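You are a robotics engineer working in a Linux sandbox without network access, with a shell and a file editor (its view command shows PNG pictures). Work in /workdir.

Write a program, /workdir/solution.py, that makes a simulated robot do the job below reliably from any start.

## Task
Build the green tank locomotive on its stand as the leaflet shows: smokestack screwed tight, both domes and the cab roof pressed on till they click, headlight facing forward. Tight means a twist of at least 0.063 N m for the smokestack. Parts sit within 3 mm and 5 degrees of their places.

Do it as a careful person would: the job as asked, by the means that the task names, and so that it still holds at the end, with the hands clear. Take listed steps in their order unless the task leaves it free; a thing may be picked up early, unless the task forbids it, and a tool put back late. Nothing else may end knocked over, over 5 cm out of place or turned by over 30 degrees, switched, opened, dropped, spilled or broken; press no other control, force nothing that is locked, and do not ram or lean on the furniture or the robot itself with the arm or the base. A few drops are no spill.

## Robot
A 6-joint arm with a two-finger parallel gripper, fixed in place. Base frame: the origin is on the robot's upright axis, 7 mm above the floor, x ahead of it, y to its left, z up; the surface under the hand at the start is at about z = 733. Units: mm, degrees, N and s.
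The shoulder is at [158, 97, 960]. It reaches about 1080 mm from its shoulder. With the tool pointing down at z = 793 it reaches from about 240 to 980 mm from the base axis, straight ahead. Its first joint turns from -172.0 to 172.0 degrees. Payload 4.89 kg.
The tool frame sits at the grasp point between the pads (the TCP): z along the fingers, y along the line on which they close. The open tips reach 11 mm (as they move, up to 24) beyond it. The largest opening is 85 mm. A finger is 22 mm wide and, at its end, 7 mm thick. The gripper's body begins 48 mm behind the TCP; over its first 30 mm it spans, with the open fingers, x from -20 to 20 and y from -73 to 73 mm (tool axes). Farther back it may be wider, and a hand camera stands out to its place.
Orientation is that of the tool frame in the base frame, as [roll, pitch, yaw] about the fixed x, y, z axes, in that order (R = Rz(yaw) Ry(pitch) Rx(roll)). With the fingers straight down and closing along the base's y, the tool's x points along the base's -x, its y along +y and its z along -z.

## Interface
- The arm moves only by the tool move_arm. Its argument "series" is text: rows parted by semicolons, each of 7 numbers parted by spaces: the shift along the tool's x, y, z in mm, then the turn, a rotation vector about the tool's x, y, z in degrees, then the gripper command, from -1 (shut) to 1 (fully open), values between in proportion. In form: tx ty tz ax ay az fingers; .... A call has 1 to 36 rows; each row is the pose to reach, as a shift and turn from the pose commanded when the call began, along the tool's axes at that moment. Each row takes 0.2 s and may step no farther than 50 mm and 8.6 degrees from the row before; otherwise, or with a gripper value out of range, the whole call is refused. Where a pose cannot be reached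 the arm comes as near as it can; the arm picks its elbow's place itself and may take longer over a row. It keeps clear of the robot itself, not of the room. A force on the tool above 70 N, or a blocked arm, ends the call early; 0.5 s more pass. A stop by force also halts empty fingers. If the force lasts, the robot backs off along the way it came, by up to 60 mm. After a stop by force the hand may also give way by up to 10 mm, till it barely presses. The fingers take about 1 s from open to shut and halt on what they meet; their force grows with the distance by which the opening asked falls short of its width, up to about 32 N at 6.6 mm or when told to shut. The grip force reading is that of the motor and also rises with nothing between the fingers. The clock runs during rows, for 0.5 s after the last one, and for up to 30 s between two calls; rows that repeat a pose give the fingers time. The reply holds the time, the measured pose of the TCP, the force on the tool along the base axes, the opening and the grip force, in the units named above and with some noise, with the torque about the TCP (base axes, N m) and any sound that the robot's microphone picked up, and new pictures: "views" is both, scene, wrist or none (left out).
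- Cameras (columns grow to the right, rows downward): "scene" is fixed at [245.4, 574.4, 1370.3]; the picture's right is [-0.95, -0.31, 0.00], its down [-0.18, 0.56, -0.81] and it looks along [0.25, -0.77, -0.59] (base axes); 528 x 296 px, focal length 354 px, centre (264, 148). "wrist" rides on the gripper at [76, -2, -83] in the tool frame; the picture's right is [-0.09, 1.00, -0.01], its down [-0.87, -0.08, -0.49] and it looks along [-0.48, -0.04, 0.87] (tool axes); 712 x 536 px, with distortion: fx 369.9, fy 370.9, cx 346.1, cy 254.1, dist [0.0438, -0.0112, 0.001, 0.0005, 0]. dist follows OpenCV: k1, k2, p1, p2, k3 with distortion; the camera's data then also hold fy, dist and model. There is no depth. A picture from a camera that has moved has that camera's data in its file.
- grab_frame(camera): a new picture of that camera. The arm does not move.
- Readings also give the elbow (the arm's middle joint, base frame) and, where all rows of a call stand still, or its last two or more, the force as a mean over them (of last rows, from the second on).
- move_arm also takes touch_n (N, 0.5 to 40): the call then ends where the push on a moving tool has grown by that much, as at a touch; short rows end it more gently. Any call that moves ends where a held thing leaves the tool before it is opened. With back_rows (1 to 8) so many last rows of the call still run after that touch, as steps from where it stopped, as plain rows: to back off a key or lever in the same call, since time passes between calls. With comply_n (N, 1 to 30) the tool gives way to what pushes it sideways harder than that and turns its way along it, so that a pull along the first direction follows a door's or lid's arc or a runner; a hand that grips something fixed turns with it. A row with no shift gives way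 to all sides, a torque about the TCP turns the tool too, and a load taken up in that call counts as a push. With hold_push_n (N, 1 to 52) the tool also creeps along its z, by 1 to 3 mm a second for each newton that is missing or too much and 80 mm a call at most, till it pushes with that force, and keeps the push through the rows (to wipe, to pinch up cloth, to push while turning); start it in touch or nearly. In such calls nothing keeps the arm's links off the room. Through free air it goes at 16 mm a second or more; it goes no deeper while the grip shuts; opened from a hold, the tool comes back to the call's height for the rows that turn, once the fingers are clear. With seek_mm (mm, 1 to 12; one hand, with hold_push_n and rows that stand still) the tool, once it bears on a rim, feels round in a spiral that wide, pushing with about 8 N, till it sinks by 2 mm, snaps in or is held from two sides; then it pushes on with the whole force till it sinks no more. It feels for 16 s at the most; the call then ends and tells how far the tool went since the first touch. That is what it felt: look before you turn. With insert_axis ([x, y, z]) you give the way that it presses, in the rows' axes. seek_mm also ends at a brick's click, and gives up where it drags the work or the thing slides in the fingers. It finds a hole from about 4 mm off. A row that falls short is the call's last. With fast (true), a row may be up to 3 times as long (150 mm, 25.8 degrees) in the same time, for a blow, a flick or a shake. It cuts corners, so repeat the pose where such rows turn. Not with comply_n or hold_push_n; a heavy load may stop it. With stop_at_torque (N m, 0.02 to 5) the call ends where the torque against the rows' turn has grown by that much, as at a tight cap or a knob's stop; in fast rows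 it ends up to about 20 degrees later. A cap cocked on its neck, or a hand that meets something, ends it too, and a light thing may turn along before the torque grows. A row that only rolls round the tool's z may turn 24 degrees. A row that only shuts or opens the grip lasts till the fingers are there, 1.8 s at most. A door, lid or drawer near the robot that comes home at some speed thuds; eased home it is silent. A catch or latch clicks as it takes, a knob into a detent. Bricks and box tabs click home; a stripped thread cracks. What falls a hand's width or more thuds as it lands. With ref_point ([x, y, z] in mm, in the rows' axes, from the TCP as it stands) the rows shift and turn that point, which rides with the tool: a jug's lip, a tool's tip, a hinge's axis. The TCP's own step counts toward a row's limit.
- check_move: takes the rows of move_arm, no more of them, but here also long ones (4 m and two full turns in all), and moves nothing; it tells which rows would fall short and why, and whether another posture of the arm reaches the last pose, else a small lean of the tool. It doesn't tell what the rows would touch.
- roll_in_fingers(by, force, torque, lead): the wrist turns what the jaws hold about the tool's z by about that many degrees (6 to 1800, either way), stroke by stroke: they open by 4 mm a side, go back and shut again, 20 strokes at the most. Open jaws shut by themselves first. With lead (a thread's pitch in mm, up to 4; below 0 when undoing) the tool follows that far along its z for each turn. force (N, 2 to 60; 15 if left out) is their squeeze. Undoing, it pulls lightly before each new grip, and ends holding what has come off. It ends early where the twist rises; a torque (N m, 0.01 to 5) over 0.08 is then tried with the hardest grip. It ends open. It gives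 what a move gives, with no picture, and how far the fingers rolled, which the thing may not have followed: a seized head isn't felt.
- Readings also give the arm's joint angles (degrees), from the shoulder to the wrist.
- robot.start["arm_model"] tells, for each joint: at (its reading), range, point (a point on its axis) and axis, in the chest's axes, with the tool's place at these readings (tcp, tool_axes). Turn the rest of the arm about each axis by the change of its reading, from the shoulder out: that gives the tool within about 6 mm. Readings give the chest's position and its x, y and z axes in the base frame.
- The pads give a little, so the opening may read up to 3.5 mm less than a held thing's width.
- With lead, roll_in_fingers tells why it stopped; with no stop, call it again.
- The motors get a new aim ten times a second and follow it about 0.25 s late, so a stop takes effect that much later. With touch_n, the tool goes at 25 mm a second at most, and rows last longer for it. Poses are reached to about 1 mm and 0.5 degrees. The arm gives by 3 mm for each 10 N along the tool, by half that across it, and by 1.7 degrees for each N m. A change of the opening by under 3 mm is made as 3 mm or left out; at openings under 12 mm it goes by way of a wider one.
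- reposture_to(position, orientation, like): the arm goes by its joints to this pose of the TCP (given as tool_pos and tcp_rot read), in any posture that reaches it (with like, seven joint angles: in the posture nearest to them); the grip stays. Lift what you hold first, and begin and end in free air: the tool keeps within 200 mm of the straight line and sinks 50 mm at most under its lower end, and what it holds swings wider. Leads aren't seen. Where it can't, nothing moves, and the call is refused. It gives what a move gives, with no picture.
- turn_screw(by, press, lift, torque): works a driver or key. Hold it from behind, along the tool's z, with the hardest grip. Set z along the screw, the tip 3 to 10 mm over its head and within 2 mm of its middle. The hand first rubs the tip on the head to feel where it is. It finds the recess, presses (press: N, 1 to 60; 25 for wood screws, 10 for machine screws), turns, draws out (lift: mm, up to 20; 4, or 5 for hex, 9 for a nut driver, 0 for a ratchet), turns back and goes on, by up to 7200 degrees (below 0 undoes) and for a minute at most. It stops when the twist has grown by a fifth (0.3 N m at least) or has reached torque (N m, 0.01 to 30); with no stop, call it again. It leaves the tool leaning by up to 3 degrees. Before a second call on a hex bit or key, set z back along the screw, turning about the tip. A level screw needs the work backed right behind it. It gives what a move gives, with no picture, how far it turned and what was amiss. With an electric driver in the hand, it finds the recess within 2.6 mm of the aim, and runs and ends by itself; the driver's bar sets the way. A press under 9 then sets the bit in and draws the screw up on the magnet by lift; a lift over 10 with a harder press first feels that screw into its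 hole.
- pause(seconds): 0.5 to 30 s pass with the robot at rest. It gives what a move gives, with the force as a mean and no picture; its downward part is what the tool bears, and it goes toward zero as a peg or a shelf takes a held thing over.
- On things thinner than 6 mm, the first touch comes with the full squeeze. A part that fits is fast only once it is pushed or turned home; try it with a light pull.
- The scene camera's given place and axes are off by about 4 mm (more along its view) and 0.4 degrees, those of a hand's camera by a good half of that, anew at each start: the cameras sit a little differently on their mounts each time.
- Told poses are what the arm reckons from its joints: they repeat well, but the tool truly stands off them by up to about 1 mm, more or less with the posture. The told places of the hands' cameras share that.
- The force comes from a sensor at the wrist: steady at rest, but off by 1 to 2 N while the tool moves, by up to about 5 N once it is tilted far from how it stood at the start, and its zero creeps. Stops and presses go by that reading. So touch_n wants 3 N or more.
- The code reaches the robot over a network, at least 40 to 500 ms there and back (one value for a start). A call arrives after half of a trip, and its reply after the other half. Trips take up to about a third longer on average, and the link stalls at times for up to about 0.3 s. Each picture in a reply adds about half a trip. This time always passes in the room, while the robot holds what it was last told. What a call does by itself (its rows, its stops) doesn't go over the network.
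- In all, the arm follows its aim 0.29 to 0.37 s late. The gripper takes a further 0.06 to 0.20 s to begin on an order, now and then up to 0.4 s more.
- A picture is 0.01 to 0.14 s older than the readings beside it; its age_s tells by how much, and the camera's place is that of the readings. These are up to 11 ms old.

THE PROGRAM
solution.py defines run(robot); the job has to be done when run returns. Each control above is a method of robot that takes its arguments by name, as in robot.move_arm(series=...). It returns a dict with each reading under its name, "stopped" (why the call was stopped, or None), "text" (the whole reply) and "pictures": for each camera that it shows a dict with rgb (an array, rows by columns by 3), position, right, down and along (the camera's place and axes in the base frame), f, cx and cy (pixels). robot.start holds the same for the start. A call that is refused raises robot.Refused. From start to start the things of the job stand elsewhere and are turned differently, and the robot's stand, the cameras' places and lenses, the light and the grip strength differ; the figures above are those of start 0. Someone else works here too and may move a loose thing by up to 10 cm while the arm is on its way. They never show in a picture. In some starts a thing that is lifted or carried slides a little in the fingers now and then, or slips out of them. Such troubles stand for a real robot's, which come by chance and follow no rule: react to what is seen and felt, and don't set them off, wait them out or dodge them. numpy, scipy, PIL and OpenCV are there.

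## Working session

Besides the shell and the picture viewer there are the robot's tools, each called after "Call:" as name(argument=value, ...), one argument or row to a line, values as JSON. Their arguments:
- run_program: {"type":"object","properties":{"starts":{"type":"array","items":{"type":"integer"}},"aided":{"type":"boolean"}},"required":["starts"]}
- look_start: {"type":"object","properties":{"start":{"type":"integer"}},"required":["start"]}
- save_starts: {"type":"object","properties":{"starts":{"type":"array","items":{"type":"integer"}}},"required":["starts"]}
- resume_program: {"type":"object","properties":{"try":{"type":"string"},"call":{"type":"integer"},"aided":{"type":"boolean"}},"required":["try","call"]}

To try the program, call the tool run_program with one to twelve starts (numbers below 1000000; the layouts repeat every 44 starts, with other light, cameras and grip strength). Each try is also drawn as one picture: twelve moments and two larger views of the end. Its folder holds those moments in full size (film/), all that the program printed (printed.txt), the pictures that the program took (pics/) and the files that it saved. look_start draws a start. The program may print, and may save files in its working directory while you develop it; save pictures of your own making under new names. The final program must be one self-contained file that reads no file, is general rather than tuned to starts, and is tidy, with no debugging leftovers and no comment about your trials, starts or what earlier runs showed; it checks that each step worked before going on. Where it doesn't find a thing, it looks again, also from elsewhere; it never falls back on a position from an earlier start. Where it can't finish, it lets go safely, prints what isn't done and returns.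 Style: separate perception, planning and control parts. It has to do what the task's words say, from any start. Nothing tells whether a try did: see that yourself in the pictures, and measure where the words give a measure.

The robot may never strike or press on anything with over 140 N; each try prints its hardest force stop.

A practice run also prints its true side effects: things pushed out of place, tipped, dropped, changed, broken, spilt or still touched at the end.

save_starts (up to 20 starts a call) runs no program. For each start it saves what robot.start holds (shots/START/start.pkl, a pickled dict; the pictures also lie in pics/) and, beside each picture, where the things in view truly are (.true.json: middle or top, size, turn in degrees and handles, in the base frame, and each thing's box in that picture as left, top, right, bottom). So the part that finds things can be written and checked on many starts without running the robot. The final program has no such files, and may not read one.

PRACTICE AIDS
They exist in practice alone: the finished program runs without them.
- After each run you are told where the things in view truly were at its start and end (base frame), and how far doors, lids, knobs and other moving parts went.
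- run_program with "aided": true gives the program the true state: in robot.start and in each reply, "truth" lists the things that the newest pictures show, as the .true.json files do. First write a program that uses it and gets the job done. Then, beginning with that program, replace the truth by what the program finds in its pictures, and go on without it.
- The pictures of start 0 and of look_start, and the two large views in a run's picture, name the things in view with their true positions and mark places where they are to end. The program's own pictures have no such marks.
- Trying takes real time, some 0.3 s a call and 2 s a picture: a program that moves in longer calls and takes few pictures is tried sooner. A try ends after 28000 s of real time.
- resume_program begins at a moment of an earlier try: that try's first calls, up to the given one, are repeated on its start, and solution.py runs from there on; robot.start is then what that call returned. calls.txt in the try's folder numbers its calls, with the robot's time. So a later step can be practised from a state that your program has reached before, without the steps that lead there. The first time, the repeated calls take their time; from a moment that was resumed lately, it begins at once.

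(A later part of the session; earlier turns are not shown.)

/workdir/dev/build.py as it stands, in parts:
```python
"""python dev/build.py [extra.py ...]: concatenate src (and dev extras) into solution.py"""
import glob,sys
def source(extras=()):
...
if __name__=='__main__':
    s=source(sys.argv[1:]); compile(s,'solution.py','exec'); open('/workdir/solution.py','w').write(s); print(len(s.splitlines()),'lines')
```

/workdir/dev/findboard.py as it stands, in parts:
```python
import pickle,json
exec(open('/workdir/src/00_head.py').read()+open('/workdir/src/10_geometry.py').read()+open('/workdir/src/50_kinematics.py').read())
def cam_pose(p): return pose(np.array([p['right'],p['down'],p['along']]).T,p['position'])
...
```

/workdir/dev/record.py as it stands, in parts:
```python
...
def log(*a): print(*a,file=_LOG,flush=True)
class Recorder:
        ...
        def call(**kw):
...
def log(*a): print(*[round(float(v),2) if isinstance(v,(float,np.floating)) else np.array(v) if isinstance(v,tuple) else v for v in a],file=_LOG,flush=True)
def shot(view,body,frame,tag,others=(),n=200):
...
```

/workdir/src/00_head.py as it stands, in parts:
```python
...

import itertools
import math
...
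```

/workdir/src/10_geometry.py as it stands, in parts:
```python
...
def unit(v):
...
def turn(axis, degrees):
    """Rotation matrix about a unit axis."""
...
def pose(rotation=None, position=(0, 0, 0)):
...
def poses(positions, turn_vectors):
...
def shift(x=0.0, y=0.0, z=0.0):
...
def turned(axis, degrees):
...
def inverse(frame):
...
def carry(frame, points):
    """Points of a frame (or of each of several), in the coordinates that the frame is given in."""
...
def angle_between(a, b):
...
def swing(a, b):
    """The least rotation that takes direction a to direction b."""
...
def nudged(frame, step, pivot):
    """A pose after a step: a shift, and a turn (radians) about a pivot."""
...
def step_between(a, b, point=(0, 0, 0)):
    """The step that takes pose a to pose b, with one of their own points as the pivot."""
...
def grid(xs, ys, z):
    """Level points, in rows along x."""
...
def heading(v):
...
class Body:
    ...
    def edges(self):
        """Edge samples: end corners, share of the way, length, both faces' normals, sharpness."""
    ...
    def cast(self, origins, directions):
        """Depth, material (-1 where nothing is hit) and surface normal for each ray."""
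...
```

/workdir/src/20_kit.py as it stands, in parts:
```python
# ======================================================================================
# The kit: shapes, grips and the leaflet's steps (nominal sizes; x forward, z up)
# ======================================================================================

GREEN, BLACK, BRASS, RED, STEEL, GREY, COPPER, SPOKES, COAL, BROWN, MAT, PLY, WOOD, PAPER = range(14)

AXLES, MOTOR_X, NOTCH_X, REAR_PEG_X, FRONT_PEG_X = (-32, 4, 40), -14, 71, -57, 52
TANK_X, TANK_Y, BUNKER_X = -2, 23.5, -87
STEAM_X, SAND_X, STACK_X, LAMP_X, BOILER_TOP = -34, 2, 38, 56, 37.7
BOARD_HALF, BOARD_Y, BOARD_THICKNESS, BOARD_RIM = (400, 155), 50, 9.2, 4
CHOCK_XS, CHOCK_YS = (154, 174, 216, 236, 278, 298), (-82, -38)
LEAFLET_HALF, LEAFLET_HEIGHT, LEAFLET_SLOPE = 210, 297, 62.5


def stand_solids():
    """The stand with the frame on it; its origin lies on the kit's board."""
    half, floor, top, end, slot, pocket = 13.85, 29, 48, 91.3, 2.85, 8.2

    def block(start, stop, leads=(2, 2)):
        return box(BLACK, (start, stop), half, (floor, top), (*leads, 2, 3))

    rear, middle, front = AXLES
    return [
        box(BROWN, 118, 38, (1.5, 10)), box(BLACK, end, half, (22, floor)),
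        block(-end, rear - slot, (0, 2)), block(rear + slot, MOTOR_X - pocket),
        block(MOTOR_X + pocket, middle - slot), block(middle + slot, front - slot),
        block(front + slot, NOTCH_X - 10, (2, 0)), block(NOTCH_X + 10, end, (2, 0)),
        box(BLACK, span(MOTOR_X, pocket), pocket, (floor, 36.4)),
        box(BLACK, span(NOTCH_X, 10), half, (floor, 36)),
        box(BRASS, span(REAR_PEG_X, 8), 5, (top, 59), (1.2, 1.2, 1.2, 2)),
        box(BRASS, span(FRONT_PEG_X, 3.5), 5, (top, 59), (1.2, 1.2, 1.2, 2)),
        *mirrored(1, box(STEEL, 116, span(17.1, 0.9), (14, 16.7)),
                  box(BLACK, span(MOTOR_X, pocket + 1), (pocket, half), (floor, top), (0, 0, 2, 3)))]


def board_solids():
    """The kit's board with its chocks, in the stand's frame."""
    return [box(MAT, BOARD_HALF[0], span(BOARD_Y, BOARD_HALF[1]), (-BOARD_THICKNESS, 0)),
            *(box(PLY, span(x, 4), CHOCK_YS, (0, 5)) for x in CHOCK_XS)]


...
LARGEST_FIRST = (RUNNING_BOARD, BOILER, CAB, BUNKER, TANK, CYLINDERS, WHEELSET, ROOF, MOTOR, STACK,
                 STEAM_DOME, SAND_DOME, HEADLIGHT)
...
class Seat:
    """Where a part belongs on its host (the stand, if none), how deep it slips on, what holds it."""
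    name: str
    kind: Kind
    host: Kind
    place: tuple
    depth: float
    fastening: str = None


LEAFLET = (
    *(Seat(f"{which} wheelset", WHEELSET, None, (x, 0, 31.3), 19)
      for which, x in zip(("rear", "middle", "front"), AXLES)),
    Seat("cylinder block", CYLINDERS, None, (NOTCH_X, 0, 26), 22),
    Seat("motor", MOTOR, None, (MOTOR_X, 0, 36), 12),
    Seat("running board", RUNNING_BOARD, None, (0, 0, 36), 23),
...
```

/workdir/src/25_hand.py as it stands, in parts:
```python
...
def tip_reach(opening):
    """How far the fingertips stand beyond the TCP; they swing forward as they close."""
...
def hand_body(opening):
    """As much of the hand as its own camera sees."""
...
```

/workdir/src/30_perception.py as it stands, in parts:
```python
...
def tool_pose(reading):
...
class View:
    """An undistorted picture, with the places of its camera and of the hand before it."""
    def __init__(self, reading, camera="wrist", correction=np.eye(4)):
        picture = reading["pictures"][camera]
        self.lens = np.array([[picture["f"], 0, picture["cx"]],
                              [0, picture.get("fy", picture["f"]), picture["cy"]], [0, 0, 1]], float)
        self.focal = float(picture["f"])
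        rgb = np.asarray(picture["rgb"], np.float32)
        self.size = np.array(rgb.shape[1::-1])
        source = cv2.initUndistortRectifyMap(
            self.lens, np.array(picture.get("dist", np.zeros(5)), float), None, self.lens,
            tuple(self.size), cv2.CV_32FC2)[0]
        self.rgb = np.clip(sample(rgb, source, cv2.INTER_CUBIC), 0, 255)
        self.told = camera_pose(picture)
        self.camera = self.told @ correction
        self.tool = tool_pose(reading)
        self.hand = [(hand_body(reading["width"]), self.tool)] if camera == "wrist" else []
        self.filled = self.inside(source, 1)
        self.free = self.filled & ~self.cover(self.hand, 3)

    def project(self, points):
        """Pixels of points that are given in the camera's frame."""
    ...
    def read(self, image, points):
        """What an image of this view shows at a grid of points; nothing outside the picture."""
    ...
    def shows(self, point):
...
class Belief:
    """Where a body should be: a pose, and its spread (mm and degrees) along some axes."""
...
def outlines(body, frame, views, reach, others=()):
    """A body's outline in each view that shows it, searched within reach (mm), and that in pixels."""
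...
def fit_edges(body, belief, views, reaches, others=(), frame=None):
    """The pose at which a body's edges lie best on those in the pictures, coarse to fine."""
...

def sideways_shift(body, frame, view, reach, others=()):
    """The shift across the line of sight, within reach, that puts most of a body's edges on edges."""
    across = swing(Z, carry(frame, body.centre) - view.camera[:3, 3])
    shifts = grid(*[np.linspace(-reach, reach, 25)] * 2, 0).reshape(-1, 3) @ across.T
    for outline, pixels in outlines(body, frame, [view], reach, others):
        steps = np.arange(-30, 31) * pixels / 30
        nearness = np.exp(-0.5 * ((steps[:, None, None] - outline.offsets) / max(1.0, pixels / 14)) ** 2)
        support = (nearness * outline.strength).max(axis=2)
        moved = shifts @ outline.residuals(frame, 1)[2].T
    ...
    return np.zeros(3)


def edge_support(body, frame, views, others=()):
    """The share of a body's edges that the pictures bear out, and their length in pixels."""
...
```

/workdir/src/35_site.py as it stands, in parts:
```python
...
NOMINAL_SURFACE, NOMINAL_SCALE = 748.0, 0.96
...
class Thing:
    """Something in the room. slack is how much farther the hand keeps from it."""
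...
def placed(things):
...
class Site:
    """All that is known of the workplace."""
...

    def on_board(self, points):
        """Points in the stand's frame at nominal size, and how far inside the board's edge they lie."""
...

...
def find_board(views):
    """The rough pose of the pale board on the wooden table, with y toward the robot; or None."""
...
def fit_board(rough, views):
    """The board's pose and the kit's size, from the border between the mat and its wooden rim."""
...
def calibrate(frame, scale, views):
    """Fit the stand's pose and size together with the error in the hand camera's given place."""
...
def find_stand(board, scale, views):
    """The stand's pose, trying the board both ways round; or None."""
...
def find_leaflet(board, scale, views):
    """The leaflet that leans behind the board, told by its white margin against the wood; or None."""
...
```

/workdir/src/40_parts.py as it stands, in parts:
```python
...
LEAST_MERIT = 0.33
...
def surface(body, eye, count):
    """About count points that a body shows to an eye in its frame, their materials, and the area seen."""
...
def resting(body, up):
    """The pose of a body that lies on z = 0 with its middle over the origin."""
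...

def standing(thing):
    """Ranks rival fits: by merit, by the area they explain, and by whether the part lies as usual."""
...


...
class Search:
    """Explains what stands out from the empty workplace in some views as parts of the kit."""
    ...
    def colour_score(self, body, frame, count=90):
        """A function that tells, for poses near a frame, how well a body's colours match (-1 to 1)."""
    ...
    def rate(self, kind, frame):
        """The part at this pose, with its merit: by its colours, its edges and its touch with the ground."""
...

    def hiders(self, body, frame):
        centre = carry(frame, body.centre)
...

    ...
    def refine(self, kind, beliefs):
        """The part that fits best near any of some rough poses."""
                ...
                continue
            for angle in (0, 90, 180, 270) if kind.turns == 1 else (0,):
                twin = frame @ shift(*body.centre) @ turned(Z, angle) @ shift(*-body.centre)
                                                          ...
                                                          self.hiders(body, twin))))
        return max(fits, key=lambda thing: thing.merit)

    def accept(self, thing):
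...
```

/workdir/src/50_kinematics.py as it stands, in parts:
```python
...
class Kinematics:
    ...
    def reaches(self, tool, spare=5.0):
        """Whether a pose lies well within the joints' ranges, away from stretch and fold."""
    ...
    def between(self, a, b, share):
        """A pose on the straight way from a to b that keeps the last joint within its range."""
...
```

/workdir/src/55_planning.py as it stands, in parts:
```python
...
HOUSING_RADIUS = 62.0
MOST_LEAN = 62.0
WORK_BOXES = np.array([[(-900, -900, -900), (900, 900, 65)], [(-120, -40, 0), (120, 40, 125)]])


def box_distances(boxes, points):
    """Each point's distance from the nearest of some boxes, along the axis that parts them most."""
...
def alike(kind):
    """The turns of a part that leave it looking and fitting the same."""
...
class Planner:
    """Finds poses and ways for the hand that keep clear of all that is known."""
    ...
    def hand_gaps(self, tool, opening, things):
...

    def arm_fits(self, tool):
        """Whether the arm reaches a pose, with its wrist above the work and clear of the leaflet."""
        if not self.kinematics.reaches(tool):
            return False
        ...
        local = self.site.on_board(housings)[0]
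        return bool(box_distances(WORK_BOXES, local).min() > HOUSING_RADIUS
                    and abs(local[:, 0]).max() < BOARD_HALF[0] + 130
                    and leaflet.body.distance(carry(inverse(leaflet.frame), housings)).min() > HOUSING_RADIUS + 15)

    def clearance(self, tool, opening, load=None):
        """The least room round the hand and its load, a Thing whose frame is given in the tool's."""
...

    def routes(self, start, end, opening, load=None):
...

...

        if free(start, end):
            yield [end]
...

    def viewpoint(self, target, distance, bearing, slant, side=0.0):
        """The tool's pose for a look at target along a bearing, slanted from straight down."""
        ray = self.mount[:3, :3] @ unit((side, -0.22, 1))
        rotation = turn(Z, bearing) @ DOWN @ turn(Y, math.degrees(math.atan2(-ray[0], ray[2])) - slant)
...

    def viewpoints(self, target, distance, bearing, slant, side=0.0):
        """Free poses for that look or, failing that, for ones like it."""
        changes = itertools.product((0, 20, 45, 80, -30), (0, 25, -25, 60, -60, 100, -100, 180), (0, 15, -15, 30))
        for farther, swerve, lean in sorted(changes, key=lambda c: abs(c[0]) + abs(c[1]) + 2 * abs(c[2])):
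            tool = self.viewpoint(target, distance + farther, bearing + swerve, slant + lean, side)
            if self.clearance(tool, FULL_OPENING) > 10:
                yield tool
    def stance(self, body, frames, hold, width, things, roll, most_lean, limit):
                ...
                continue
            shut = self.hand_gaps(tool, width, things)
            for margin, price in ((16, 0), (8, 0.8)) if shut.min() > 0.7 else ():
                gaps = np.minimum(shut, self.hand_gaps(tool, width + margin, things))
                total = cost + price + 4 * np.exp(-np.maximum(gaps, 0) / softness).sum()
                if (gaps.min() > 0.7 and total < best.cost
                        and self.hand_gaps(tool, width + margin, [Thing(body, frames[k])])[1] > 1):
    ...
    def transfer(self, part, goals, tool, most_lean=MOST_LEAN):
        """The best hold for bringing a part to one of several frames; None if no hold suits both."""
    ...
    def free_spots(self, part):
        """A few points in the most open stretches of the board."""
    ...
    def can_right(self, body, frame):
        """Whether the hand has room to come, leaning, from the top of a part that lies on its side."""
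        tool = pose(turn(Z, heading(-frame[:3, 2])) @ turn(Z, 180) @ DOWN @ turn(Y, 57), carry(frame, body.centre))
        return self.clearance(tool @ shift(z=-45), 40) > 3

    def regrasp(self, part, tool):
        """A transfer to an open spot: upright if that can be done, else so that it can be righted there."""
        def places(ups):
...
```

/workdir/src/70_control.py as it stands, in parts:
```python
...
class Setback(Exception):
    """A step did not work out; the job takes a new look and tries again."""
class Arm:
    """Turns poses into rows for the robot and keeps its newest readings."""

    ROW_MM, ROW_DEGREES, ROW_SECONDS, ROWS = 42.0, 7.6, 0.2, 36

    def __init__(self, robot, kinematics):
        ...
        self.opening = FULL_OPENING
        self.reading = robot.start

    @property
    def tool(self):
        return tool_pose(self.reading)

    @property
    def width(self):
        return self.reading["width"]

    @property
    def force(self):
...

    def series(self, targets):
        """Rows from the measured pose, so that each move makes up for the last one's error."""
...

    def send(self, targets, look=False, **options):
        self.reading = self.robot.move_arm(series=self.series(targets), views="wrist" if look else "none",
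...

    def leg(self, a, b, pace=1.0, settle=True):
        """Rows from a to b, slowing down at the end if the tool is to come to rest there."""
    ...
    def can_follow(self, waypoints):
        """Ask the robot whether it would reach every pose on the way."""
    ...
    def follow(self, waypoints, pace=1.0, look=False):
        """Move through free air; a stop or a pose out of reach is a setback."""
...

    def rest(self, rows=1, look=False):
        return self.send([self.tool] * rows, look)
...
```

View /workdir/tmp/a.jpg

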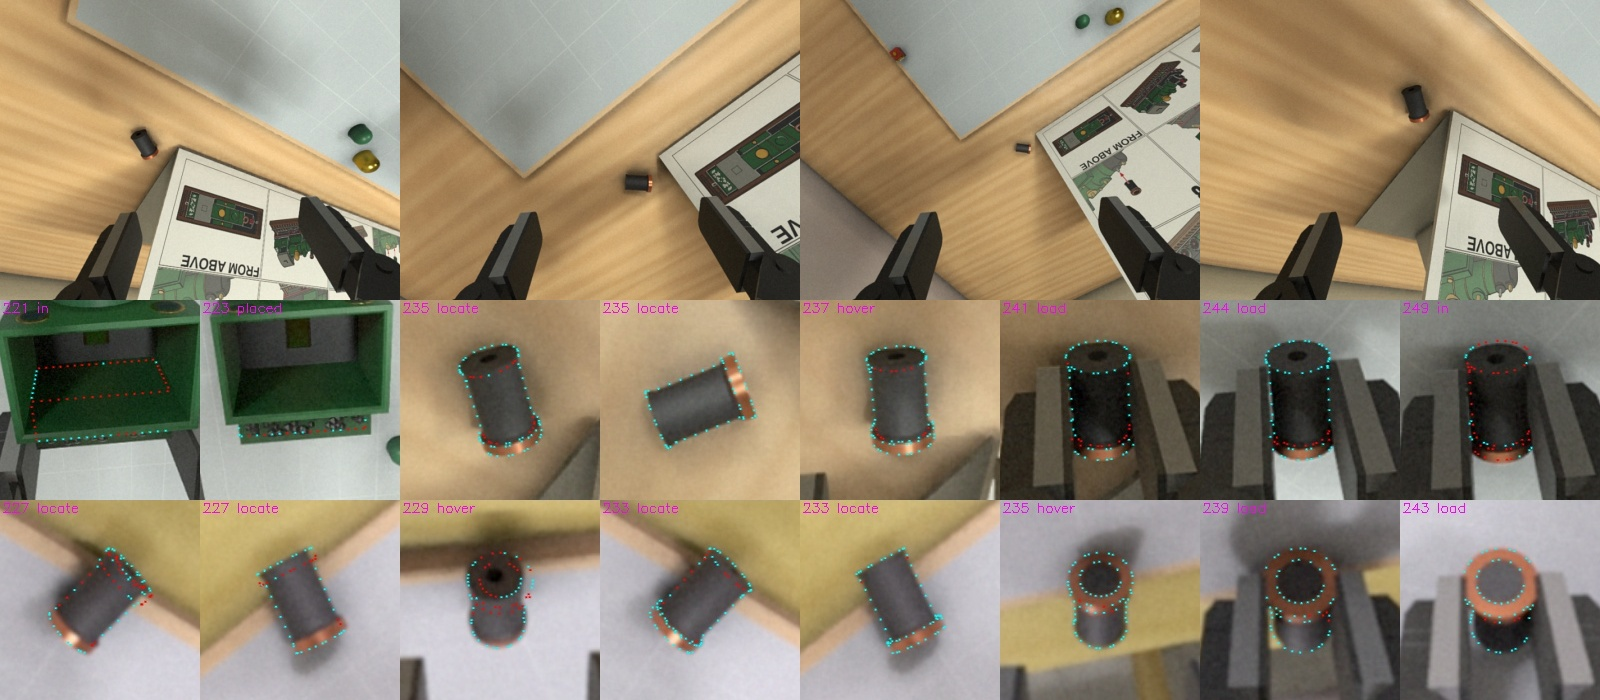

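```bash
cd /workdir && cp -r src tmp/src_v1 && python - <<'EOF'
p='src/30_perception.py'; s=open(p).read()
old=s[s.index("def sideways_shift("):s.index("def edge_support(")]
new='''def edge_scores(body, frame, rivals, view, reach):
    """For many poses within reach of a frame, the share of a body's edges that each puts on edges."""
    for outline, pixels in outlines(body, frame, [view], reach):
        steps = np.arange(-40, 41) * pixels / 36
        nearness = np.exp(-0.5 * ((steps[:, None, None] - outline.offsets) / max(1.0, pixels / 16)) ** 2)
        support = (nearness * outline.strength).max(axis=2)
        moved = view.project(carry(inverse(view.camera) @ rivals, outline.points)) - outline.pixels
        rows = np.clip(np.round((moved * outline.normals).sum(axis=2) * 36 / pixels), -40, 40).astype(int) + 40
        return np.take_along_axis(support, rows, 0) @ outline.length / outline.length.sum()
    return np.zeros(len(rivals))


def sideways_shift(body, frame, view, reach):
    """The shift across the line of sight, within reach, that puts most of a body's edges on edges."""
    across = swing(Z, carry(frame, body.centre) - view.camera[:3, 3])
    shifts = grid(*[np.linspace(-reach, reach, 25)] * 2, 0).reshape(-1, 3) @ across.T
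    return shifts[edge_scores(body, frame, poses(shifts, 0 * shifts) @ frame, view, reach).argmax()]


'''
s=s.replace(old,new); open(p,'w').write(s)

p='src/35_site.py'; s=open(p).read()
s=s.replace('''    def on_board(self, points):''','''    @property
    def wanted(self):
        """The kinds of part that are still to be built in."""
        return [kind for kind in LARGEST_FIRST if any(seat.kind is kind and seat not in self.built for seat in LEAFLET)]

    def on_board(self, points):''')
open(p,'w').write(s)

p='src/40_parts.py'; s=open(p).read()
old=s[s.index("            for angle in (0, 90, 180, 270) if kind.turns == 1 else (0,):"):s.index("        return max(fits, key=lambda thing: thing.merit)")]
new='''            rivals = [self.rate(kind, fit_edges(body, Belief(twin, belief.spread), self.views, (3, 2, 1.2),
                                                self.hiders(body, twin)))
                      for twin in twins(kind, body, frame)
                      if twin is frame or self.colour_score(body, twin)(twin[None])[0] > 0.5 * score]
            fits.append(max(rivals, key=lambda thing: thing.merit * self.explained(thing) ** 3))
'''
s=s.replace(old,new)
s=s.replace('''    def hiders(self, body, frame):''','''    def explained(self, thing):
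        """How large an area in the views has the colours that a thing would show."""
        total = 0.0
        for view, evidence in zip(self.views, self.evidence):
            if view.shows(thing.centre):
                points, materials, area = surface(thing.body, carry(inverse(thing.frame), view.camera[:3, 3]), 600)
                values = view.read(evidence, carry(thing.frame, points)[None])[0]
                total += area * values[np.arange(len(points)), materials].mean()
        return max(total, 1.0)

    def hiders(self, body, frame):''')
s=s.replace('''def standing(thing):''','''def twins(kind, body, frame):
    """A pose, and those quarter turns of it on the ground that could be mistaken for it."""
    axis = int(abs(frame[2, :3]).argmax())
    period = 90 if axis == kind.spin else max(90, 360 // kind.turns) if axis == 2 else 360
    return [frame, *(frame @ shift(*body.centre) @ turned(AXES[axis], angle) @ shift(*-body.centre)
                     for angle in range(90, period, 90))]


def standing(thing):''')
open(p,'w').write(s)

open('src/45_tracking.py','w').write('''# ======================================================================================
# Perception: keeping track of the parts on the table, in the hand and on the model
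# ======================================================================================

def look_over(site, views, centre, half, doubted=None):
    """Bring the list of loose parts up to date round a centre; a doubted one is sought anew."""
    search = Search(site, views)
    for thing in (thing for thing in site.loose if thing is not doubted):
        if (np.linalg.norm(thing.centre - centre) < max(half) + thing.body.radius
                and any(view.shows(thing.centre) for view in views)):
            thing = search.refine(thing.kind, [Belief(thing.frame, (1.5, 1.5, 0.4, 0.7, 0.7, 3))])
        if thing.merit > 0.7 * LEAST_MERIT:
            search.accept(thing)
    site.loose = search.run(site.wanted, centre, half)


def find_again(site, part, view):
    """A loose part's exact pose from a close view; None if it no longer lies there."""
    others = placed(thing for thing in site.model + site.loose if thing is not part)
    frame = fit_edges(part.body, Belief(part.frame, (1.5, 1.5, 0.3, 0.7, 0.7, 2)), [view], (2, 1.2, 0.8), others)
    return frame if edge_support(part.body, frame, [view], others)[0] > 0.42 else None


def find_in_hand(load, view, spread):
    """A held part's pose in the tool's frame, allowing that it has slid, and its edges' support."""
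    body, frame, axes = load.body, view.tool @ load.frame, view.tool[:3, :3]
    still = fit_edges(body, Belief(frame, spread, axes), [view], (1.2, 0.8, 0.6))
    most = np.array([4, 8, min(20, 500 / body.radius)])
    slides = np.array(list(itertools.product(*(np.linspace(-1, 1, n) for n in (9, 29, 21)))))
    pads = view.tool @ shift(z=tip_reach(view.opening) - 8)
    rivals = pads @ poses(slides[:, :2] * most[:2] @ (X, Z), slides[:, 2:] * most[2] * Y) @ inverse(pads) @ still
    scores = edge_scores(body, still, rivals, view, 7) - 0.06 * np.linalg.norm(slides, axis=1)
    slid = fit_edges(body, Belief(rivals[scores.argmax()], (0.4, 0.2, 0.4, 0.5, 1, 0.5), axes), [view], (1, 0.6))
    supports = [edge_support(body, fit, [view])[0] for fit in (still, slid)]
    log('  hand', step_between(load.frame, inverse(view.tool) @ still, body.centre) * (1, 1, 1, 57, 57, 57), step_between(load.frame, inverse(view.tool) @ slid, body.centre) * (1, 1, 1, 57, 57, 57), tuple(supports))  #DEV
    chosen = int(supports[1] > supports[0] + 0.1)
    shot(view, body, (still, slid)[chosen], 'hand' + ' SLID' * chosen)  #DEV
    return inverse(view.tool) @ (still, slid)[chosen], supports[chosen]


def find_host(site, seat, load, view):
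    """The pose of what a seat is on, as seen from the hand that hovers over it."""
    host = site.host(seat)
    others = [*placed(thing for thing in site.model if thing is not host), (load.body, view.tool @ load.frame)]
    spread = (0.4, 0.4, 0.15, 0.1, 0.1, 0.2) if host is site.stand else (0.5, 0.6, 0.15, 0.2, 0.15, 0.8)
    frame = fit_edges(host.body, Belief(host.frame, spread, host.frame[:3, :3]), [view], (2, 1.3, 0.8), others)
    log('  host', step_between(host.frame, frame) * (1, 1, 1, 57, 57, 57), edge_support(host.body, frame, [view], others))  #DEV
    return frame


def is_seated(site, seat, views):
    """Whether some views show a seat's part in its place."""
    body, place = site.bodies[seat.kind], site.place(seat)
    others = placed(thing for thing in site.model if thing is not site.built.get(seat))
    expected = shift(z=0 if seat in site.built else seat.proud) @ place
    frame = fit_edges(body, Belief(expected, (0.7, 0.7, 0.4, 1, 1, 1.5)), views, (2, 1.2, 0.8), others)
    support, length = edge_support(body, frame, views, others)
    distance, angle = gap(expected, frame)
    log('  seated', seat.name, distance, angle, support, length); shot(views[-1], body, frame, 'seated', others)  #DEV
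    return support > 0.5 and length > 40 and distance < 2.5 and angle < 4.5
''')
p='src/30_perception.py'; s=open(p).read()
s=s.replace('''        self.tool = tool_pose(reading)
        self.hand = [(hand_body(reading["width"]), self.tool)]''','''        self.tool, self.opening = tool_pose(reading), reading["width"]
        self.hand = [(hand_body(self.opening), self.tool)]''')
open(p,'w').write(s)
p='src/20_kit.py'; s=open(p).read()
s=s.replace('''    fastening: str = None

''','''    fastening: str = None

    @property
    def proud(self):
        """How far the part stands above its place until it is fastened."""
        return {None: 0.0, "click": 1.3, "thread": 2.3}[self.fastening]

''')
open(p,'w').write(s)

p='src/55_planning.py'; s=open(p).read()
s=s.replace("MOST_LEAN = 62.0\n","MOST_LEAN = 62.0\nTALLEST_PART = 50.0\n")
old=s[s.index("    def clearance(self"):s.index("        if free(start, end):")]
new='''    def room(self, tool, opening, load=None):
        """The gaps round the hand and its load, a Thing whose frame is given in the tool's."""
        things = self.site.things if self.site else []
        gaps = self.hand_gaps(tool, opening, things)
        return gaps if load is None else np.minimum(gaps, self.gaps(load.body.bounds, tool @ load.frame, things))

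    def clearance(self, tool, opening):
        return self.room(tool, opening).min() if self.arm_fits(tool) else -np.inf

    def sees(self, tool, point, margin=6.0):
        """Whether the hand's camera has a free line of sight to within a margin of a point."""
        eye = carry(tool, self.mount[:3, 3])
        things = [self.site.leaflet, *self.site.model] if self.site else []
        return all(thing.body.cast(carry(inverse(thing.frame), eye), unit([point - eye]) @ thing.frame[:3, :3])[0][0]
                   > np.linalg.norm(point - eye) - margin for thing in things)

    def routes(self, start, end, opening, load=None):
        """Lists of waypoints from start to end, the shortest first.

        Away from their ends they pass above any loose part, wherever it may have been put.
        """
        ends = [(tool, self.room(tool, opening, load) - 1) for tool in (start, end)]
        overhead = self.site.stand.frame[2, 3] + TALLEST_PART - self.floor if self.site else 0
        cramped = not self.arm_fits(start)

        def free(a, b):
            distance, roll = gap(a, b)[0], abs(self.kinematics.roll(a) - self.kinematics.roll(b))
            count = math.ceil(max(distance / 15, roll / 8, angle_between(a[:3, 2], b[:3, 2]) / 4, 1))
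            for share in np.arange(1, count + 1) / count:
                tool = self.kinematics.between(a, b, share)
                room = self.room(tool, opening, load)
                ways = [(np.linalg.norm(tool[:2, 3] - at[:2, 3]), gaps) for at, gaps in ends]
                if (room.min() < min(12, *(0.7 * gaps.min() + 0.3 * way + min(gaps.min(), 0) for way, gaps in ways))
                        or room[0] < min(overhead, *(gaps[0] + way for way, gaps in ways))
                        or not (self.arm_fits(tool, spare=2) or cramped and gap(tool, start)[0] < 100)):
                    return False
            return True

'''
s=s.replace(old,new)
s=s.replace('''    def arm_fits(self, tool):''','''    def arm_fits(self, tool, spare=8.0):''').replace("if not self.kinematics.reaches(tool):","if not self.kinematics.reaches(tool, spare):")
s=s.replace('''box_distances(WORK_BOXES, local).min() > HOUSING_RADIUS
                    and abs(local[:, 0]).max() < BOARD_HALF[0] + 130
                    and leaflet.body.distance(carry(inverse(leaflet.frame), housings)).min() > HOUSING_RADIUS + 15)''','''box_distances(WORK_BOXES, local).min() > HOUSING_RADIUS + spare
                    and abs(local[:, 0]).max() < BOARD_HALF[0] + 138 - spare
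                    and leaflet.body.distance(carry(inverse(leaflet.frame), housings)).min() > HOUSING_RADIUS + 7 + spare)''')
s=s.replace("(900, 900, 65)], [(-120, -40, 0), (120, 40, 125)]","(900, 900, 58)], [(-120, -40, 0), (120, 40, 120)]")
s=s.replace('''    def viewpoints(self, target, distance, bearing, slant, side=0.0):
        """Free poses for that look or, failing that, for ones like it."""''','''    def viewpoints(self, target, distance, bearing, slant, margin):
        """Free poses that see to within a margin of the target: for that look, else for ones like it."""''')
s=s.replace('''slant + lean, side)
            if self.clearance(tool, FULL_OPENING) > 10:''','''slant + lean)
            if self.clearance(tool, FULL_OPENING) > 10 and self.sees(tool, target, margin):''')
s=s.replace("def viewpoint(self, target, distance, bearing, slant, side=0.0):","def viewpoint(self, target, distance, bearing, slant):").replace("unit((side, -0.22, 1))","unit((0, -0.22, 1))")
s=s.replace('''            shut = self.hand_gaps(tool, width, things)
            for margin, price in ((16, 0), (8, 0.8)) if shut.min() > 0.7 else ():''','''            shut = self.hand_gaps(tool, width, things)
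            if shut.min() < 0.7:
                continue
            cost += 0 if self.sees(tool, carry(frames[k], body.centre)) else 2
            for margin, price in ((16, 0), (8, 0.8)):''')
old=s[s.index("    def regrasp(self"):]
new='''    def places(self, part, ups):
        return np.array([shift(*spot) @ turned(Z, angle) @ resting(part.body, up)
                         for spot in self.free_spots(part) for angle in range(0, 360, 30) for up in ups])

    def regrasp(self, part, tool):
        """A transfer to an open spot: upright if that can be done, else so that it can be righted there."""
        plan = self.transfer(part, self.places(part, [Z]), tool)
        if plan is None:
            sides = [place @ alike(part.kind)[::max(1, part.kind.turns // 4)]
                     for place in self.places(part, [up for up in part.kind.rests if not up[2]])
                     if self.can_right(part.body, place)]
            plan = self.transfer(part, np.concatenate(sides), tool) if sides else None
        return plan

    def way_out(self, load, width, tool):
        """A stance for putting down what the hand holds, upright if possible; or None."""
        part = Thing(load.body, tool @ load.frame, load.kind)
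        for up in (Z, *load.kind.rests):
            turns = alike(load.kind) if load.kind.spin == 1 or up is not Z else np.eye(4)[None]
            frames = (self.places(part, [up])[:, None] @ turns).reshape(-1, 4, 4)
            stance = self.stance(load.body, shift(z=1) @ frames, inverse(load.frame), width, self.site.things,
                                 self.kinematics.roll(tool), MOST_LEAN, 40)
            if stance:
                return stance
        return None

    def above(self, point, opening, tool):
        """Upright poses of the tool at a point, those with the most room and the least turning first."""
        tools = [pose(turn(Z, angle) @ DOWN, point) for angle in range(0, 360, 15)]
        costs = [0.01 * abs(self.kinematics.roll(option) - self.kinematics.roll(tool))
                 - min(self.clearance(option, opening), 8) for option in tools]
        return [tools[k] for k in np.argsort(costs) if np.isfinite(costs[k])]
'''
s=s.replace(old,new)
s=s.replace("turn(Z, heading(-frame[:3, 2])) @ turn(Z, 180) @ DOWN","turn(Z, heading(frame[:3, 2])) @ DOWN")
open(p,'w').write(s)

p='src/70_control.py'; s=open(p).read()
s=s.replace('''        self.reading = robot.start

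''','''        self.reading = robot.start
        self.sounds = []

''',1)
s=s.replace("ROW_MM, ROW_DEGREES, ROW_SECONDS, ROWS = 42.0, 7.6, 0.2, 36","ROW_MM, ROW_DEGREES, ROWS = 42.0, 7.6, 36")
old=s[s.index("    def send(self"):s.index("    def leg(self")]
new='''    def call(self, control, **arguments):
        try:
            self.reading = control(**arguments)
        except self.robot.Refused as refusal:
            raise Setback(f"the robot refused a move ({refusal})") from refusal
        self.sounds.append(str(self.reading.get("heard", "")))
        return self.reading

    def send(self, targets, look=False, **options):
        return self.call(self.robot.move_arm, series=self.series(targets), views="wrist" if look else "none", **options)

'''
s=s.replace(old,new)
s=s.replace('''    def series(self, targets):''','''    @property
    def holding(self):
        """Whether something keeps the fingers from closing as far as they were told."""
        return self.width > self.opening + 2.5

    def heard(self, *words):
        return any(word in sound for sound in self.sounds for word in words)

    def series(self, targets):''')
old=s[s.index("    def rest(self"):]
new='''    def rest(self, rows=1, look=False, **options):
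        return self.send([self.tool] * rows, look, **options)

    def grip(self, opening, look=False):
        self.opening = opening
        return self.rest(3, look)

    def settle(self, target, distance=0.35, angle=0.3):
        """Come down to a pose exactly. The arm ignores small steps, so each try takes a run-up in all axes."""
        if gap(self.tool, target)[0] > 20 or gap(self.tool, target)[1] > 4:
            self.follow([target], pace=0.5)
        for _ in range(4):
            error = step_between(self.tool, target)
            if np.linalg.norm(error[:2]) < distance and np.degrees(np.linalg.norm(error[3:])) < angle:
                return
            run_up = nudged(target, np.append((2.6, 2.6, 6), np.radians((1.3, 1.3, 1.3))), target[:3, 3])
            if self.send([run_up] * 3 + [shift(z=z) @ target for z in (6, 6, 4, 2, 0, 0)])["stopped"]:
                raise Setback(f"the arm was stopped ({self.reading['stopped']})")
            distance, angle = 1.2 * distance, 1.2 * angle

    def slide(self, travel, touch, careful=0.0, look=False):
        """Move straight, the last careful mm slowly, until the push has grown by touch N. Tells whether it did."""
        start, length = self.tool, float(np.linalg.norm(travel))
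        brisk = max(length - careful, 0)
        marks = np.linspace(0, brisk, min(math.ceil(brisk / 4.5), self.ROWS // 2) + 1)[1:]
        slow = min(math.ceil((length - brisk) / 1.4), self.ROWS - 1 - len(marks))
        marks = [*marks, *np.linspace(brisk, length, slow + 1)[1:], length]
        return bool(self.send([shift(*unit(travel) * mark) @ start for mark in marks], look, touch_n=touch)["stopped"])

    def seek(self, width, push):
        """Feel round for the hole under what the hand holds, and push it down into that."""
        return self.rest(3, seek_mm=width, hold_push_n=push, insert_axis=[round(-v, 4) for v in self.tool[2, :3].tolist()])

    def roll(self, degrees, torque, lead):
        """Turn what stands between the fingers. Tells whether the twist rose to the torque."""
        reply = self.call(self.robot.roll_in_fingers, by=degrees, force=20, torque=torque, lead=lead)
        self.opening = self.width
        return "rose to the torque" in (reply["stopped"] or "")
'''
s=s.replace(old,new); open(p,'w').write(s)

open('src/80_job.py','w').write('''# ======================================================================================
# Control: the job, step by step
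# ======================================================================================

HOVER = 42.0            # mm between the hand and a part when it takes its last look
SQUEEZE = 8.0           # mm by which the fingers are told to close on a part
PLACING_LEAN = 25.0     # degrees that the hand may lean when it puts a part on the model
TIGHT = 0.1             # N m, well above the 0.063 that the smokestack needs
THREAD_LEAD = 0.9       # mm for each turn
HARDEST_PRESS = 54.0    # N
ATTEMPTS = 9


class Job:
    """Builds the locomotive, checking each step and starting it anew where it didn't work."""

    def __init__(self, robot):
        self.robot = robot
        self.planner = Planner(robot.start)
        self.arm = Arm(robot, self.planner.kinematics)
        self.correction = np.eye(4)
        self.site = self.bearing = None
        self.load = None        # what the hand holds, in the tool's frame
        self.trail = None       # where the part in question was last known to be
        self.doubts = []

    # ---------------------------------------------------------------- moving and looking

    def view(self):
        return View(self.arm.reading, correction=self.correction)

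    def go(self, tools, look=True):
        """Move to the first of some poses that a free way leads to, and tell which."""
        arm = self.arm
        for tool in itertools.islice(tools, 8):
            for way in itertools.islice(self.planner.routes(arm.tool, tool, max(arm.width, arm.opening), self.load), 3):
                if arm.can_follow(way):
                    arm.follow(way, 1.0 if self.load is None else 0.6, look)
                    return tool
        raise Setback("the arm has no free way")

    def look_at(self, point, distance, swerve=0.0, slant=5.0, margin=150.0):
        self.arm.opening = FULL_OPENING
        self.go(self.planner.viewpoints(point, distance, self.bearing + swerve, slant, margin))
        return self.view()

    def survey(self, board, rows=(95, -75), swerve=0.0):
        """Views of the whole board and its surroundings."""
        return [self.look_at(carry(board, (x * (-1) ** k, y, 0)), 310, swerve)
                for k, y in enumerate(rows) for x in (330, 110, -110, -330)]

    def explore(self):
        """Find the board, the stand and the leaflet, calibrate the hand's camera, and list the parts."""
        views = [View(self.robot.start, camera) for camera in ("scene", "wrist")]
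        for attempt in range(4):
            try:
                return self.measure_site(views, swerve=(0, 20, -20, 40)[attempt])
            except Setback as setback:
                log('SETBACK explore', setback)  #DEV
                self.back_off()
                self.planner.site, self.planner.floor = None, NOMINAL_SURFACE + 70
                views += self.look_round(attempt)
        raise Setback("the stand was not found")

    def look_round(self, attempt):
        """Views from high up in other directions."""
        high = pose(self.arm.tool[:3, :3], (*self.robot.start["tool_pos"][:2], NOMINAL_SURFACE + 380))
        views = []
        for angle in (-60, 0, 60):
            with contextlib.suppress(Setback):
                self.go([pose(turn(Z, angle + 20 * attempt) @ DOWN, high[:3, 3])])
                views.append(self.view())
        return views

    def measure_site(self, views, swerve):
        planner, board = self.planner, find_board(views)
        if board is None:
            raise Setback("the board was not found")
        self.bearing = heading(-board[:3, 1])
        survey = self.survey(board, swerve=swerve)
        views += survey
        board, scale = fit_board(board, survey)
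        stand, leaflet = find_stand(board, scale, survey), find_leaflet(board, scale, survey)
        if stand is None or leaflet is None:
            raise Setback("the stand or the leaflet was not found")
        planner.site, planner.floor = Site(stand, scale, leaflet), stand[2, 3] + TALLEST_PART + 5
        close = [self.look_at(carry(stand, (x, 0, 35)), *look) for x, *look in (
            (0, 170, 90, 43), (50, 140, 0, 48), (0, 200, 0, 0), (-50, 140, 0, 48), (0, 170, -90, 43), (0, 190, 180, 10))]
        stand, scale, correction, support = calibrate(stand, scale, close + survey)
        log('calibrated', scale, correction[:3, 3], support)  #DEV
        if support < 0.42:
            raise Setback("the stand could not be measured")
        for view in survey:
            view.camera = view.told @ correction
        self.correction, self.site = correction, Site(stand, scale, leaflet)
        planner.site, planner.floor = self.site, self.site.table
        look_over(self.site, survey, self.site.board.centre, (470, 290))
        log('found', [(t.kind.name, round(float(t.merit), 2)) for t in self.site.loose])  #DEV

    # ---------------------------------------------------------------- finding a part

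    def candidates(self, kind):
        return sorted((thing for thing in self.site.loose if thing.kind is kind), key=lambda thing: -thing.merit)

    def hunt(self, kind):
        """Look for a part round where it was last, then everywhere."""
        site, trail, self.trail = self.site, self.trail, None
        board = site.stand.frame @ shift(y=BOARD_Y * site.scale)
        if trail is not None:
            centre = np.append(trail[:2], board[2, 3])
            look_over(site, [self.look_at(centre, 290, swerve, 12) for swerve in (-50, 50)], centre, (150, 150))
        for rows, swerve, half in (((110, -90), 25, (490, 310)), ((230, 0, -150), -25, (560, 400))):
            if not self.candidates(kind):
                look_over(site, self.survey(board, rows, swerve), board[:3, 3], half)
        log('  hunted', [(t.kind.name, round(float(t.merit), 2)) for t in site.loose])  #DEV

    def locate(self, kind, attempt):
        """A part of this kind, measured from close by together with its neighbours."""
        self.hunt(kind)
        choices = self.candidates(kind)
        if not choices:
            raise Setback("it was not found")
        known = choices[attempt // 3 % len(choices)]
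        self.trail, twist = known.centre, (0, 25, -25)[attempt % 3]
        views = [self.look_at(known.centre, 160 + 0.6 * known.body.radius, swerve + twist, 26, known.body.radius / 2)
                 for swerve in (65, -65)]
        look_over(self.site, views, known.centre, (known.body.radius + 45,) * 2, known)
        for part in self.candidates(kind):
            if np.linalg.norm(part.centre - known.centre) < 25:
                log(' located', part.merit, self.site.on_board(part.centre)[0], part.frame[2, :3]); shot(views[0], part.body, part.frame, 'locate')  #DEV
                return part
        raise Setback("it no longer lies where it was")

    # ---------------------------------------------------------------- handling a part

    def take(self, part, plan):
        """Grip a part and lift it, making sure of where it sits in the hand."""
        arm, hold = self.arm, inverse(plan.take.part) @ plan.take.tool
        arm.opening, part.frame = plan.take.opening, plan.take.part
        self.go([plan.take.tool @ shift(z=-HOVER)])
        frame = find_again(self.site, part, self.view())
        if frame is None:
            shot(self.view(), part.body, part.frame, 'GONE')  #DEV
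            raise Setback("it no longer lies where it was")
        tool = frame @ hold
        arm.settle(tool @ shift(z=-HOVER), 0.8, 0.5)
        if arm.slide(tool[:3, 3] - arm.tool[:3, 3], touch=6, careful=12) and gap(arm.tool, tool)[0] > 2:
            raise Setback("the fingers met something on their way to it")
        arm.grip(plan.width - SQUEEZE, look=True)
        log('  grip', plan.width, arm.width, arm.reading['finger_force'], arm.force, step_between(tool, arm.tool)[:3])  #DEV
        if not arm.holding or abs(arm.width - plan.width) > 3.5:
            raise Setback("the fingers did not close on it")
        step = step_between(inverse(hold), inverse(arm.tool) @ frame, part.body.centre) * (1, 0, 1, 0, 1, 0)
        load = Thing(part.body, nudged(inverse(hold), step, carry(inverse(hold), part.body.centre)), part.kind)
        load.frame, support = find_in_hand(load, self.view(), (0.5, 0.4, 0.3, 0.7, 1, 1.5))
        if support < 0.35:
            raise Setback("it does not sit in the fingers as planned")
        self.load = load
        self.site.loose.remove(part)
        arm.slide(20 * Z, touch=15)
        self.check_load()

    def check_load(self):
        if not self.arm.holding:
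            raise Setback("it slipped out of the fingers")

    def hover(self, goal, height):
        """Carry the load to above a goal and see how it sits in the hand there."""
        self.go([shift(z=height) @ goal @ inverse(self.load.frame)])
        self.check_load()
        view = self.view()
        self.load.frame, support = find_in_hand(self.load, view, (0.15, 0.15, 0.15, 0.3, 0.3, 0.3))
        return view, support

    def let_go(self, opening):
        self.arm.grip(opening)
        self.trail, self.load = carry(self.arm.tool, self.load.centre), None
        self.arm.slide(-HOVER * self.arm.tool[:3, 2], touch=15, look=True)

    def set_down(self, stance):
        """Put the load down on the board."""
        arm, load = self.arm, self.load
        self.hover(stance.part, TALLEST_PART)
        tool = stance.part @ inverse(load.frame)
        arm.settle(shift(z=TALLEST_PART) @ tool, 3, 0.6)
        arm.slide(Z * (tool[2, 3] - 8 - arm.tool[2, 3]), touch=4, careful=20)
        log('  set down', arm.tool[2, 3] - tool[2, 3])  #DEV
        self.check_load()
        self.site.loose.append(Thing(load.body, stance.part, load.kind, slack=1.5, merit=1.0))
        if arm.tool[2, 3] > tool[2, 3] + 10:
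            raise Setback("something lies where it was to be put down")
        self.let_go(stance.opening)
        self.trail = None

    def insert(self, seat, stance):
        """Lower the load onto its seat until it bears there."""
        arm, site = self.arm, self.site
        for _ in range(3):
            view, support = self.hover(stance.part, seat.depth + 7)
            if support < 0.35:
                raise Setback("it has shifted in the fingers")
            goal = find_host(site, seat, self.load, view) @ inverse(site.host(seat).frame) @ stance.part
            tool = shift(z=seat.proud) @ goal @ inverse(self.load.frame)
            arm.settle(shift(z=seat.depth + 5 - seat.proud) @ tool)
            if self.lower(tool):
                return self.let_go(stance.opening)
            arm.slide(Z * (tool[2, 3] + seat.depth + 10 - arm.tool[2, 3]), touch=25)
        raise Setback("it would not go on")

    def lower(self, tool):
        """Go down to a pose by touch: gently, then firmly, then feeling round. Tells whether that worked."""
        arm = self.arm
        for push in (lambda: arm.slide(Z * (tool[2, 3] - 5 - arm.tool[2, 3]), touch=5, careful=60),
                     lambda: arm.slide(Z * (tool[2, 3] - 5 - arm.tool[2, 3]), touch=10, careful=60),
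                     lambda: arm.seek(3, 10),
                     lambda: arm.slide(Z * (tool[2, 3] - 5 - arm.tool[2, 3]), touch=6, careful=60)):
            push()
            log('  lowered', step_between(tool, arm.tool) * (1, 1, 1, 57, 57, 57), arm.force, [l for l in arm.reading['text'].splitlines() if 'seek' in l or 'heard' in l or 'stopped' in l and 'as was asked' not in l])  #DEV
            self.check_load()
            if arm.tool[2, 3] < tool[2, 3] + 2:
                return True
        return False

    # ---------------------------------------------------------------- fastening

    def press(self, part):
        """Press on a part with the shut fingertips until it clicks. Tells whether it did."""
        arm, top = self.arm, carry(part.frame, Z * part.body.high[2])
        for _ in range(2):
            if arm.heard("snap", "click"):
                break
            arm.grip(0)
            self.go(self.planner.above(top + Z * (tip_reach(0) + 8), 0, arm.tool), look=False)
            if arm.slide(-12 * Z, touch=4, careful=12):
                for _ in range(10):
                    missing = HARDEST_PRESS - arm.force[2]
                    if missing < 2 or arm.heard("snap", "click"):
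                        break
                    arm.slide(-Z * np.clip(missing / 3, 1.2, 4), touch=30, careful=4)
                log('  pressed', arm.force, arm.heard('snap'), arm.tool[2, 3] - top[2] - tip_reach(0))  #DEV
            arm.send([shift(z=z) @ arm.tool for z in (5, 10, 15, 20, 30, 40, 50, 50)])
        return arm.heard("snap", "click")

    def screw(self, part):
        """Turn a part down its thread until it is tight. Tells whether it is."""
        arm, width = self.arm, 2 * part.body.high[1]
        point = carry(part.frame, Z * (0.35 * part.body.high[2] + 2.3 + tip_reach(width)))
        arm.opening = width + 12
        tool = shift(z=-30) @ self.go(self.planner.above(point + 30 * Z, arm.opening, arm.tool))
        others = placed(thing for thing in self.site.model if thing is not part)
        seen = fit_edges(part.body, Belief(shift(z=2.3) @ part.frame, (0.7, 0.7, 0.2, 0.5, 0.5, 1)), [self.view()], (2, 1.2, 0.8), others)
        tool[:2, 3] = seen[:2, 3]
        arm.settle(shift(z=20) @ tool)
        if arm.slide(Z * (tool[2, 3] - arm.tool[2, 3]), touch=6):
            raise Setback("the fingers met something on their way to it")
        tight = False
        for _ in range(6):
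            tight = arm.roll(1200, TIGHT, THREAD_LEAD) and arm.reading["fingers rolled"] < 20
            log('  rolled', arm.reading['stopped'], arm.reading['fingers rolled'], arm.tool[2, 3] - tool[2, 3], arm.sounds[-1])  #DEV
            if tight or arm.heard("crack") or arm.tool[2, 3] < tool[2, 3] - 5:
                break
        arm.slide(HOVER * Z, touch=15)
        return tight and not arm.heard("crack")

    # ---------------------------------------------------------------- the steps

    def put_on(self, seat, attempt):
        """Bring a part to its seat, by way of an open spot if it has to be held differently."""
        arm, planner, site = self.arm, self.planner, self.site
        for _ in range(5):
            part = self.locate(seat.kind, attempt)
            direct = planner.transfer(part, site.place(seat) @ alike(seat.kind), arm.tool, PLACING_LEAN)
            plan = direct or planner.regrasp(part, arm.tool)
            if plan is None:
                raise Setback("the hand cannot get at it")
            log(' plan' if direct else ' regrasp', plan.width, plan.take.cost, plan.leave.cost, plan.take.opening, plan.leave.opening, (inverse(plan.take.part) @ plan.take.tool)[:3, 2:].T.ravel())  #DEV
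            self.take(part, plan)
            if direct:
                return self.insert(seat, plan.leave)
            self.set_down(plan.leave)
        raise Setback("it could not be turned the right way up")

    def sits(self, seat):
        """Whether a seat's part is seen in its place, from either side."""
        centre = carry(self.site.place(seat), self.site.bodies[seat.kind].centre)
        views = [self.look_at(centre, 170, swerve, 25, self.site.bodies[seat.kind].radius) for swerve in (50, -50)]
        return is_seated(self.site, seat, views)

    def back_off(self):
        """After a setback: get clear of the work, with nothing in the hand."""
        arm = self.arm
        arm.rest(3)
        if self.load is not None and not arm.holding:
            self.trail, self.load = carry(arm.tool, self.load.centre), None
        if self.load is None and arm.holding:
            arm.grip(arm.width + 8)
        if self.planner.room(arm.tool, arm.width, self.load).min() < 15:
            arm.slide(HOVER * (-arm.tool[:3, 2] if self.load is None else Z), touch=30)
        if self.load is not None:
            stance = self.planner.way_out(self.load, arm.width, arm.tool)
            if stance is None:
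                raise Setback("there is no room to put it down")
            self.set_down(stance)

    def build(self, seat):
        """One part of the leaflet's steps, from finding it to fastening it."""
        site, reason = self.site, None
        self.arm.sounds.clear()
        for attempt in range(ATTEMPTS):
            log(seat.name, attempt, 'call', self.robot.n, self.arm.reading['time_s'])  #DEV
            try:
                if reason:
                    self.back_off()
                    near = self.trail is not None and np.linalg.norm((self.trail - site.place(seat)[:3, 3])[:2]) < 25
                    if near and self.sits(seat):
                        break
                self.put_on(seat, attempt)
                if is_seated(site, seat, [self.view()]):
                    break
                raise Setback("it was not seen in its place")
            except Setback as setback:
                log('SETBACK', setback)  #DEV
                reason = setback
        else:
            raise reason
        self.trail = None
        part = site.built[seat] = Thing(site.bodies[seat.kind], site.place(seat), seat.kind)
        if seat.fastening == "thread" and not self.screw(part):
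            self.doubts.append(f"the {seat.name} is on, but did not come tight")
        if seat.fastening == "click" and not self.press(part):
            self.doubts.append(f"the {seat.name} is on, but was not heard to click")

    def inspect(self):
        """Look the finished model over from three sides."""
        centre = carry(self.site.stand.frame, 75 * Z)
        views = [self.look_at(centre, 200, swerve, 40) for swerve in (-80, 0, 80)]
        for seat in LEAFLET[5:]:
            if not is_seated(self.site, seat, views):
                self.doubts.append(f"the {seat.name} was not seen in its place at the end")

    def withdraw(self):
        for _ in range(3):
            with contextlib.suppress(Setback):
                self.back_off()
                if self.site:
                    self.look_at(carry(self.site.stand.frame, (0, 40, 60)), 330, 0, 15)
                return

    def run(self):
        try:
            self.explore()
            for seat in LEAFLET:
                if seat in self.site.built: continue  #DEV
                self.build(seat)
            self.inspect()
        except Setback as setback:
            self.doubts.append(f"the work stopped because {setback}")
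        self.withdraw()
        missing = [seat.name for seat in LEAFLET if not self.site or seat not in self.site.built]
        if missing:
            self.doubts.append("still to be put on: " + ", ".join(missing))
        print("Not done: " + "; ".join(self.doubts) + "." if self.doubts else "The locomotive is built.")


def run(robot):
    Job(robot).run()
''')
p='src/00_head.py'; s=open(p).read(); s=s.replace("import itertools","import contextlib\nimport itertools"); open(p,'w').write(s)
p='dev/build.py'; s=open(p).read()
s=s.replace("    s=source(sys.argv[1:]);","    s=source(sys.argv[1:])\n    if not sys.argv[1:]: s=''.join(l for l in s.splitlines(True) if '#DEV' not in l)\n   "); open(p,'w').write(s)
p='dev/env.py'; s=open(p).read(); s+="log=print\ndef shot(*a,**k): pass\n"; open(p,'w').write(s)
EOF
python dev/build.py dev/record.py; cd dev; (python t7.py a 12 2 6 1 16 > ../tmp/a.txt 2>&1 & (python t7.py b 0 19 22;  python t9.py 0 19) > ../tmp/b.txt 2>&1; wait); cat ../tmp/a.txt ../tmp/b.txt
```

```text
2214 lines
12 16 [114] 0.8 11.9 [(0.42, 'cylinder block'), (0.48, 'cab'), (0.48, 'wheelset')]
  pose headlight 0 0 91 0.65
2 16 [128] 0.7 11.9 [(0.49, 'cab'), (0.5, 'wheelset'), (0.57, 'wheelset')]
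6 16 [100] 0.6 10.5 [(0.41, 'headlight'), (0.47, 'cab'), (0.51, 'wheelset')]
1 16 [123] 0.6 13.5 [(0.43, 'cab'), (0.46, 'wheelset'), (0.52, 'cylinder block')]
16 16 [112] 0.6 10.9 [(0.46, 'wheelset'), (0.57, 'cab'), (0.62, 'wheelset')]
0 16 [127] 0.8 11.3 [(0.48, 'wheelset'), (0.53, 'cab'), (0.55, 'wheelset')]
19 16 [93] 0.7 9.4 [(0.54, 'wheelset'), (0.59, 'wheelset'), (0.6, 'cylinder block')]
22 16 [120] 0.6 11.9 [(0.59, 'cab'), (0.61, 'wheelset'), (0.61, 'wheelset')]
0 smokestack False [ 5.93 15.62  1.6   0.09 31.62 31.62] [-1.   -0.   -0.   20.96 -0.   16.11] [1. 0. 0.]
0 smokestack False [ 1.03 15.62  4.65  5.09 31.62 31.62] [-0.81 -0.   -0.59 19.18  0.   25.1 ] [0. 0. 1.]
19 left side tank False [ 0.88 52.03  1.43  0.75 68.03 68.03] [  0.     1.    -0.     0.   -17.65  16.72] [ 0. -1.  0.]
19 left side tank False [ 0.94 52.03  4.64  6.   68.03 68.03] [  0.     0.81  -0.59   0.   -19.25  22.06] [0. 0. 1.]
19 smokestack False [ 3.03 21.55  1.35  0.61 37.55 37.55] [  1.    -0.    -0.   -18.56   0.    10.78] [-1. -0.  0.]
19 smokestack False [ 1.4  14.86  6.66  4.37 30.86 30.86] [  0.5   -0.    -0.87 -15.09  -0.    27.46] [0. 0. 1.]
```

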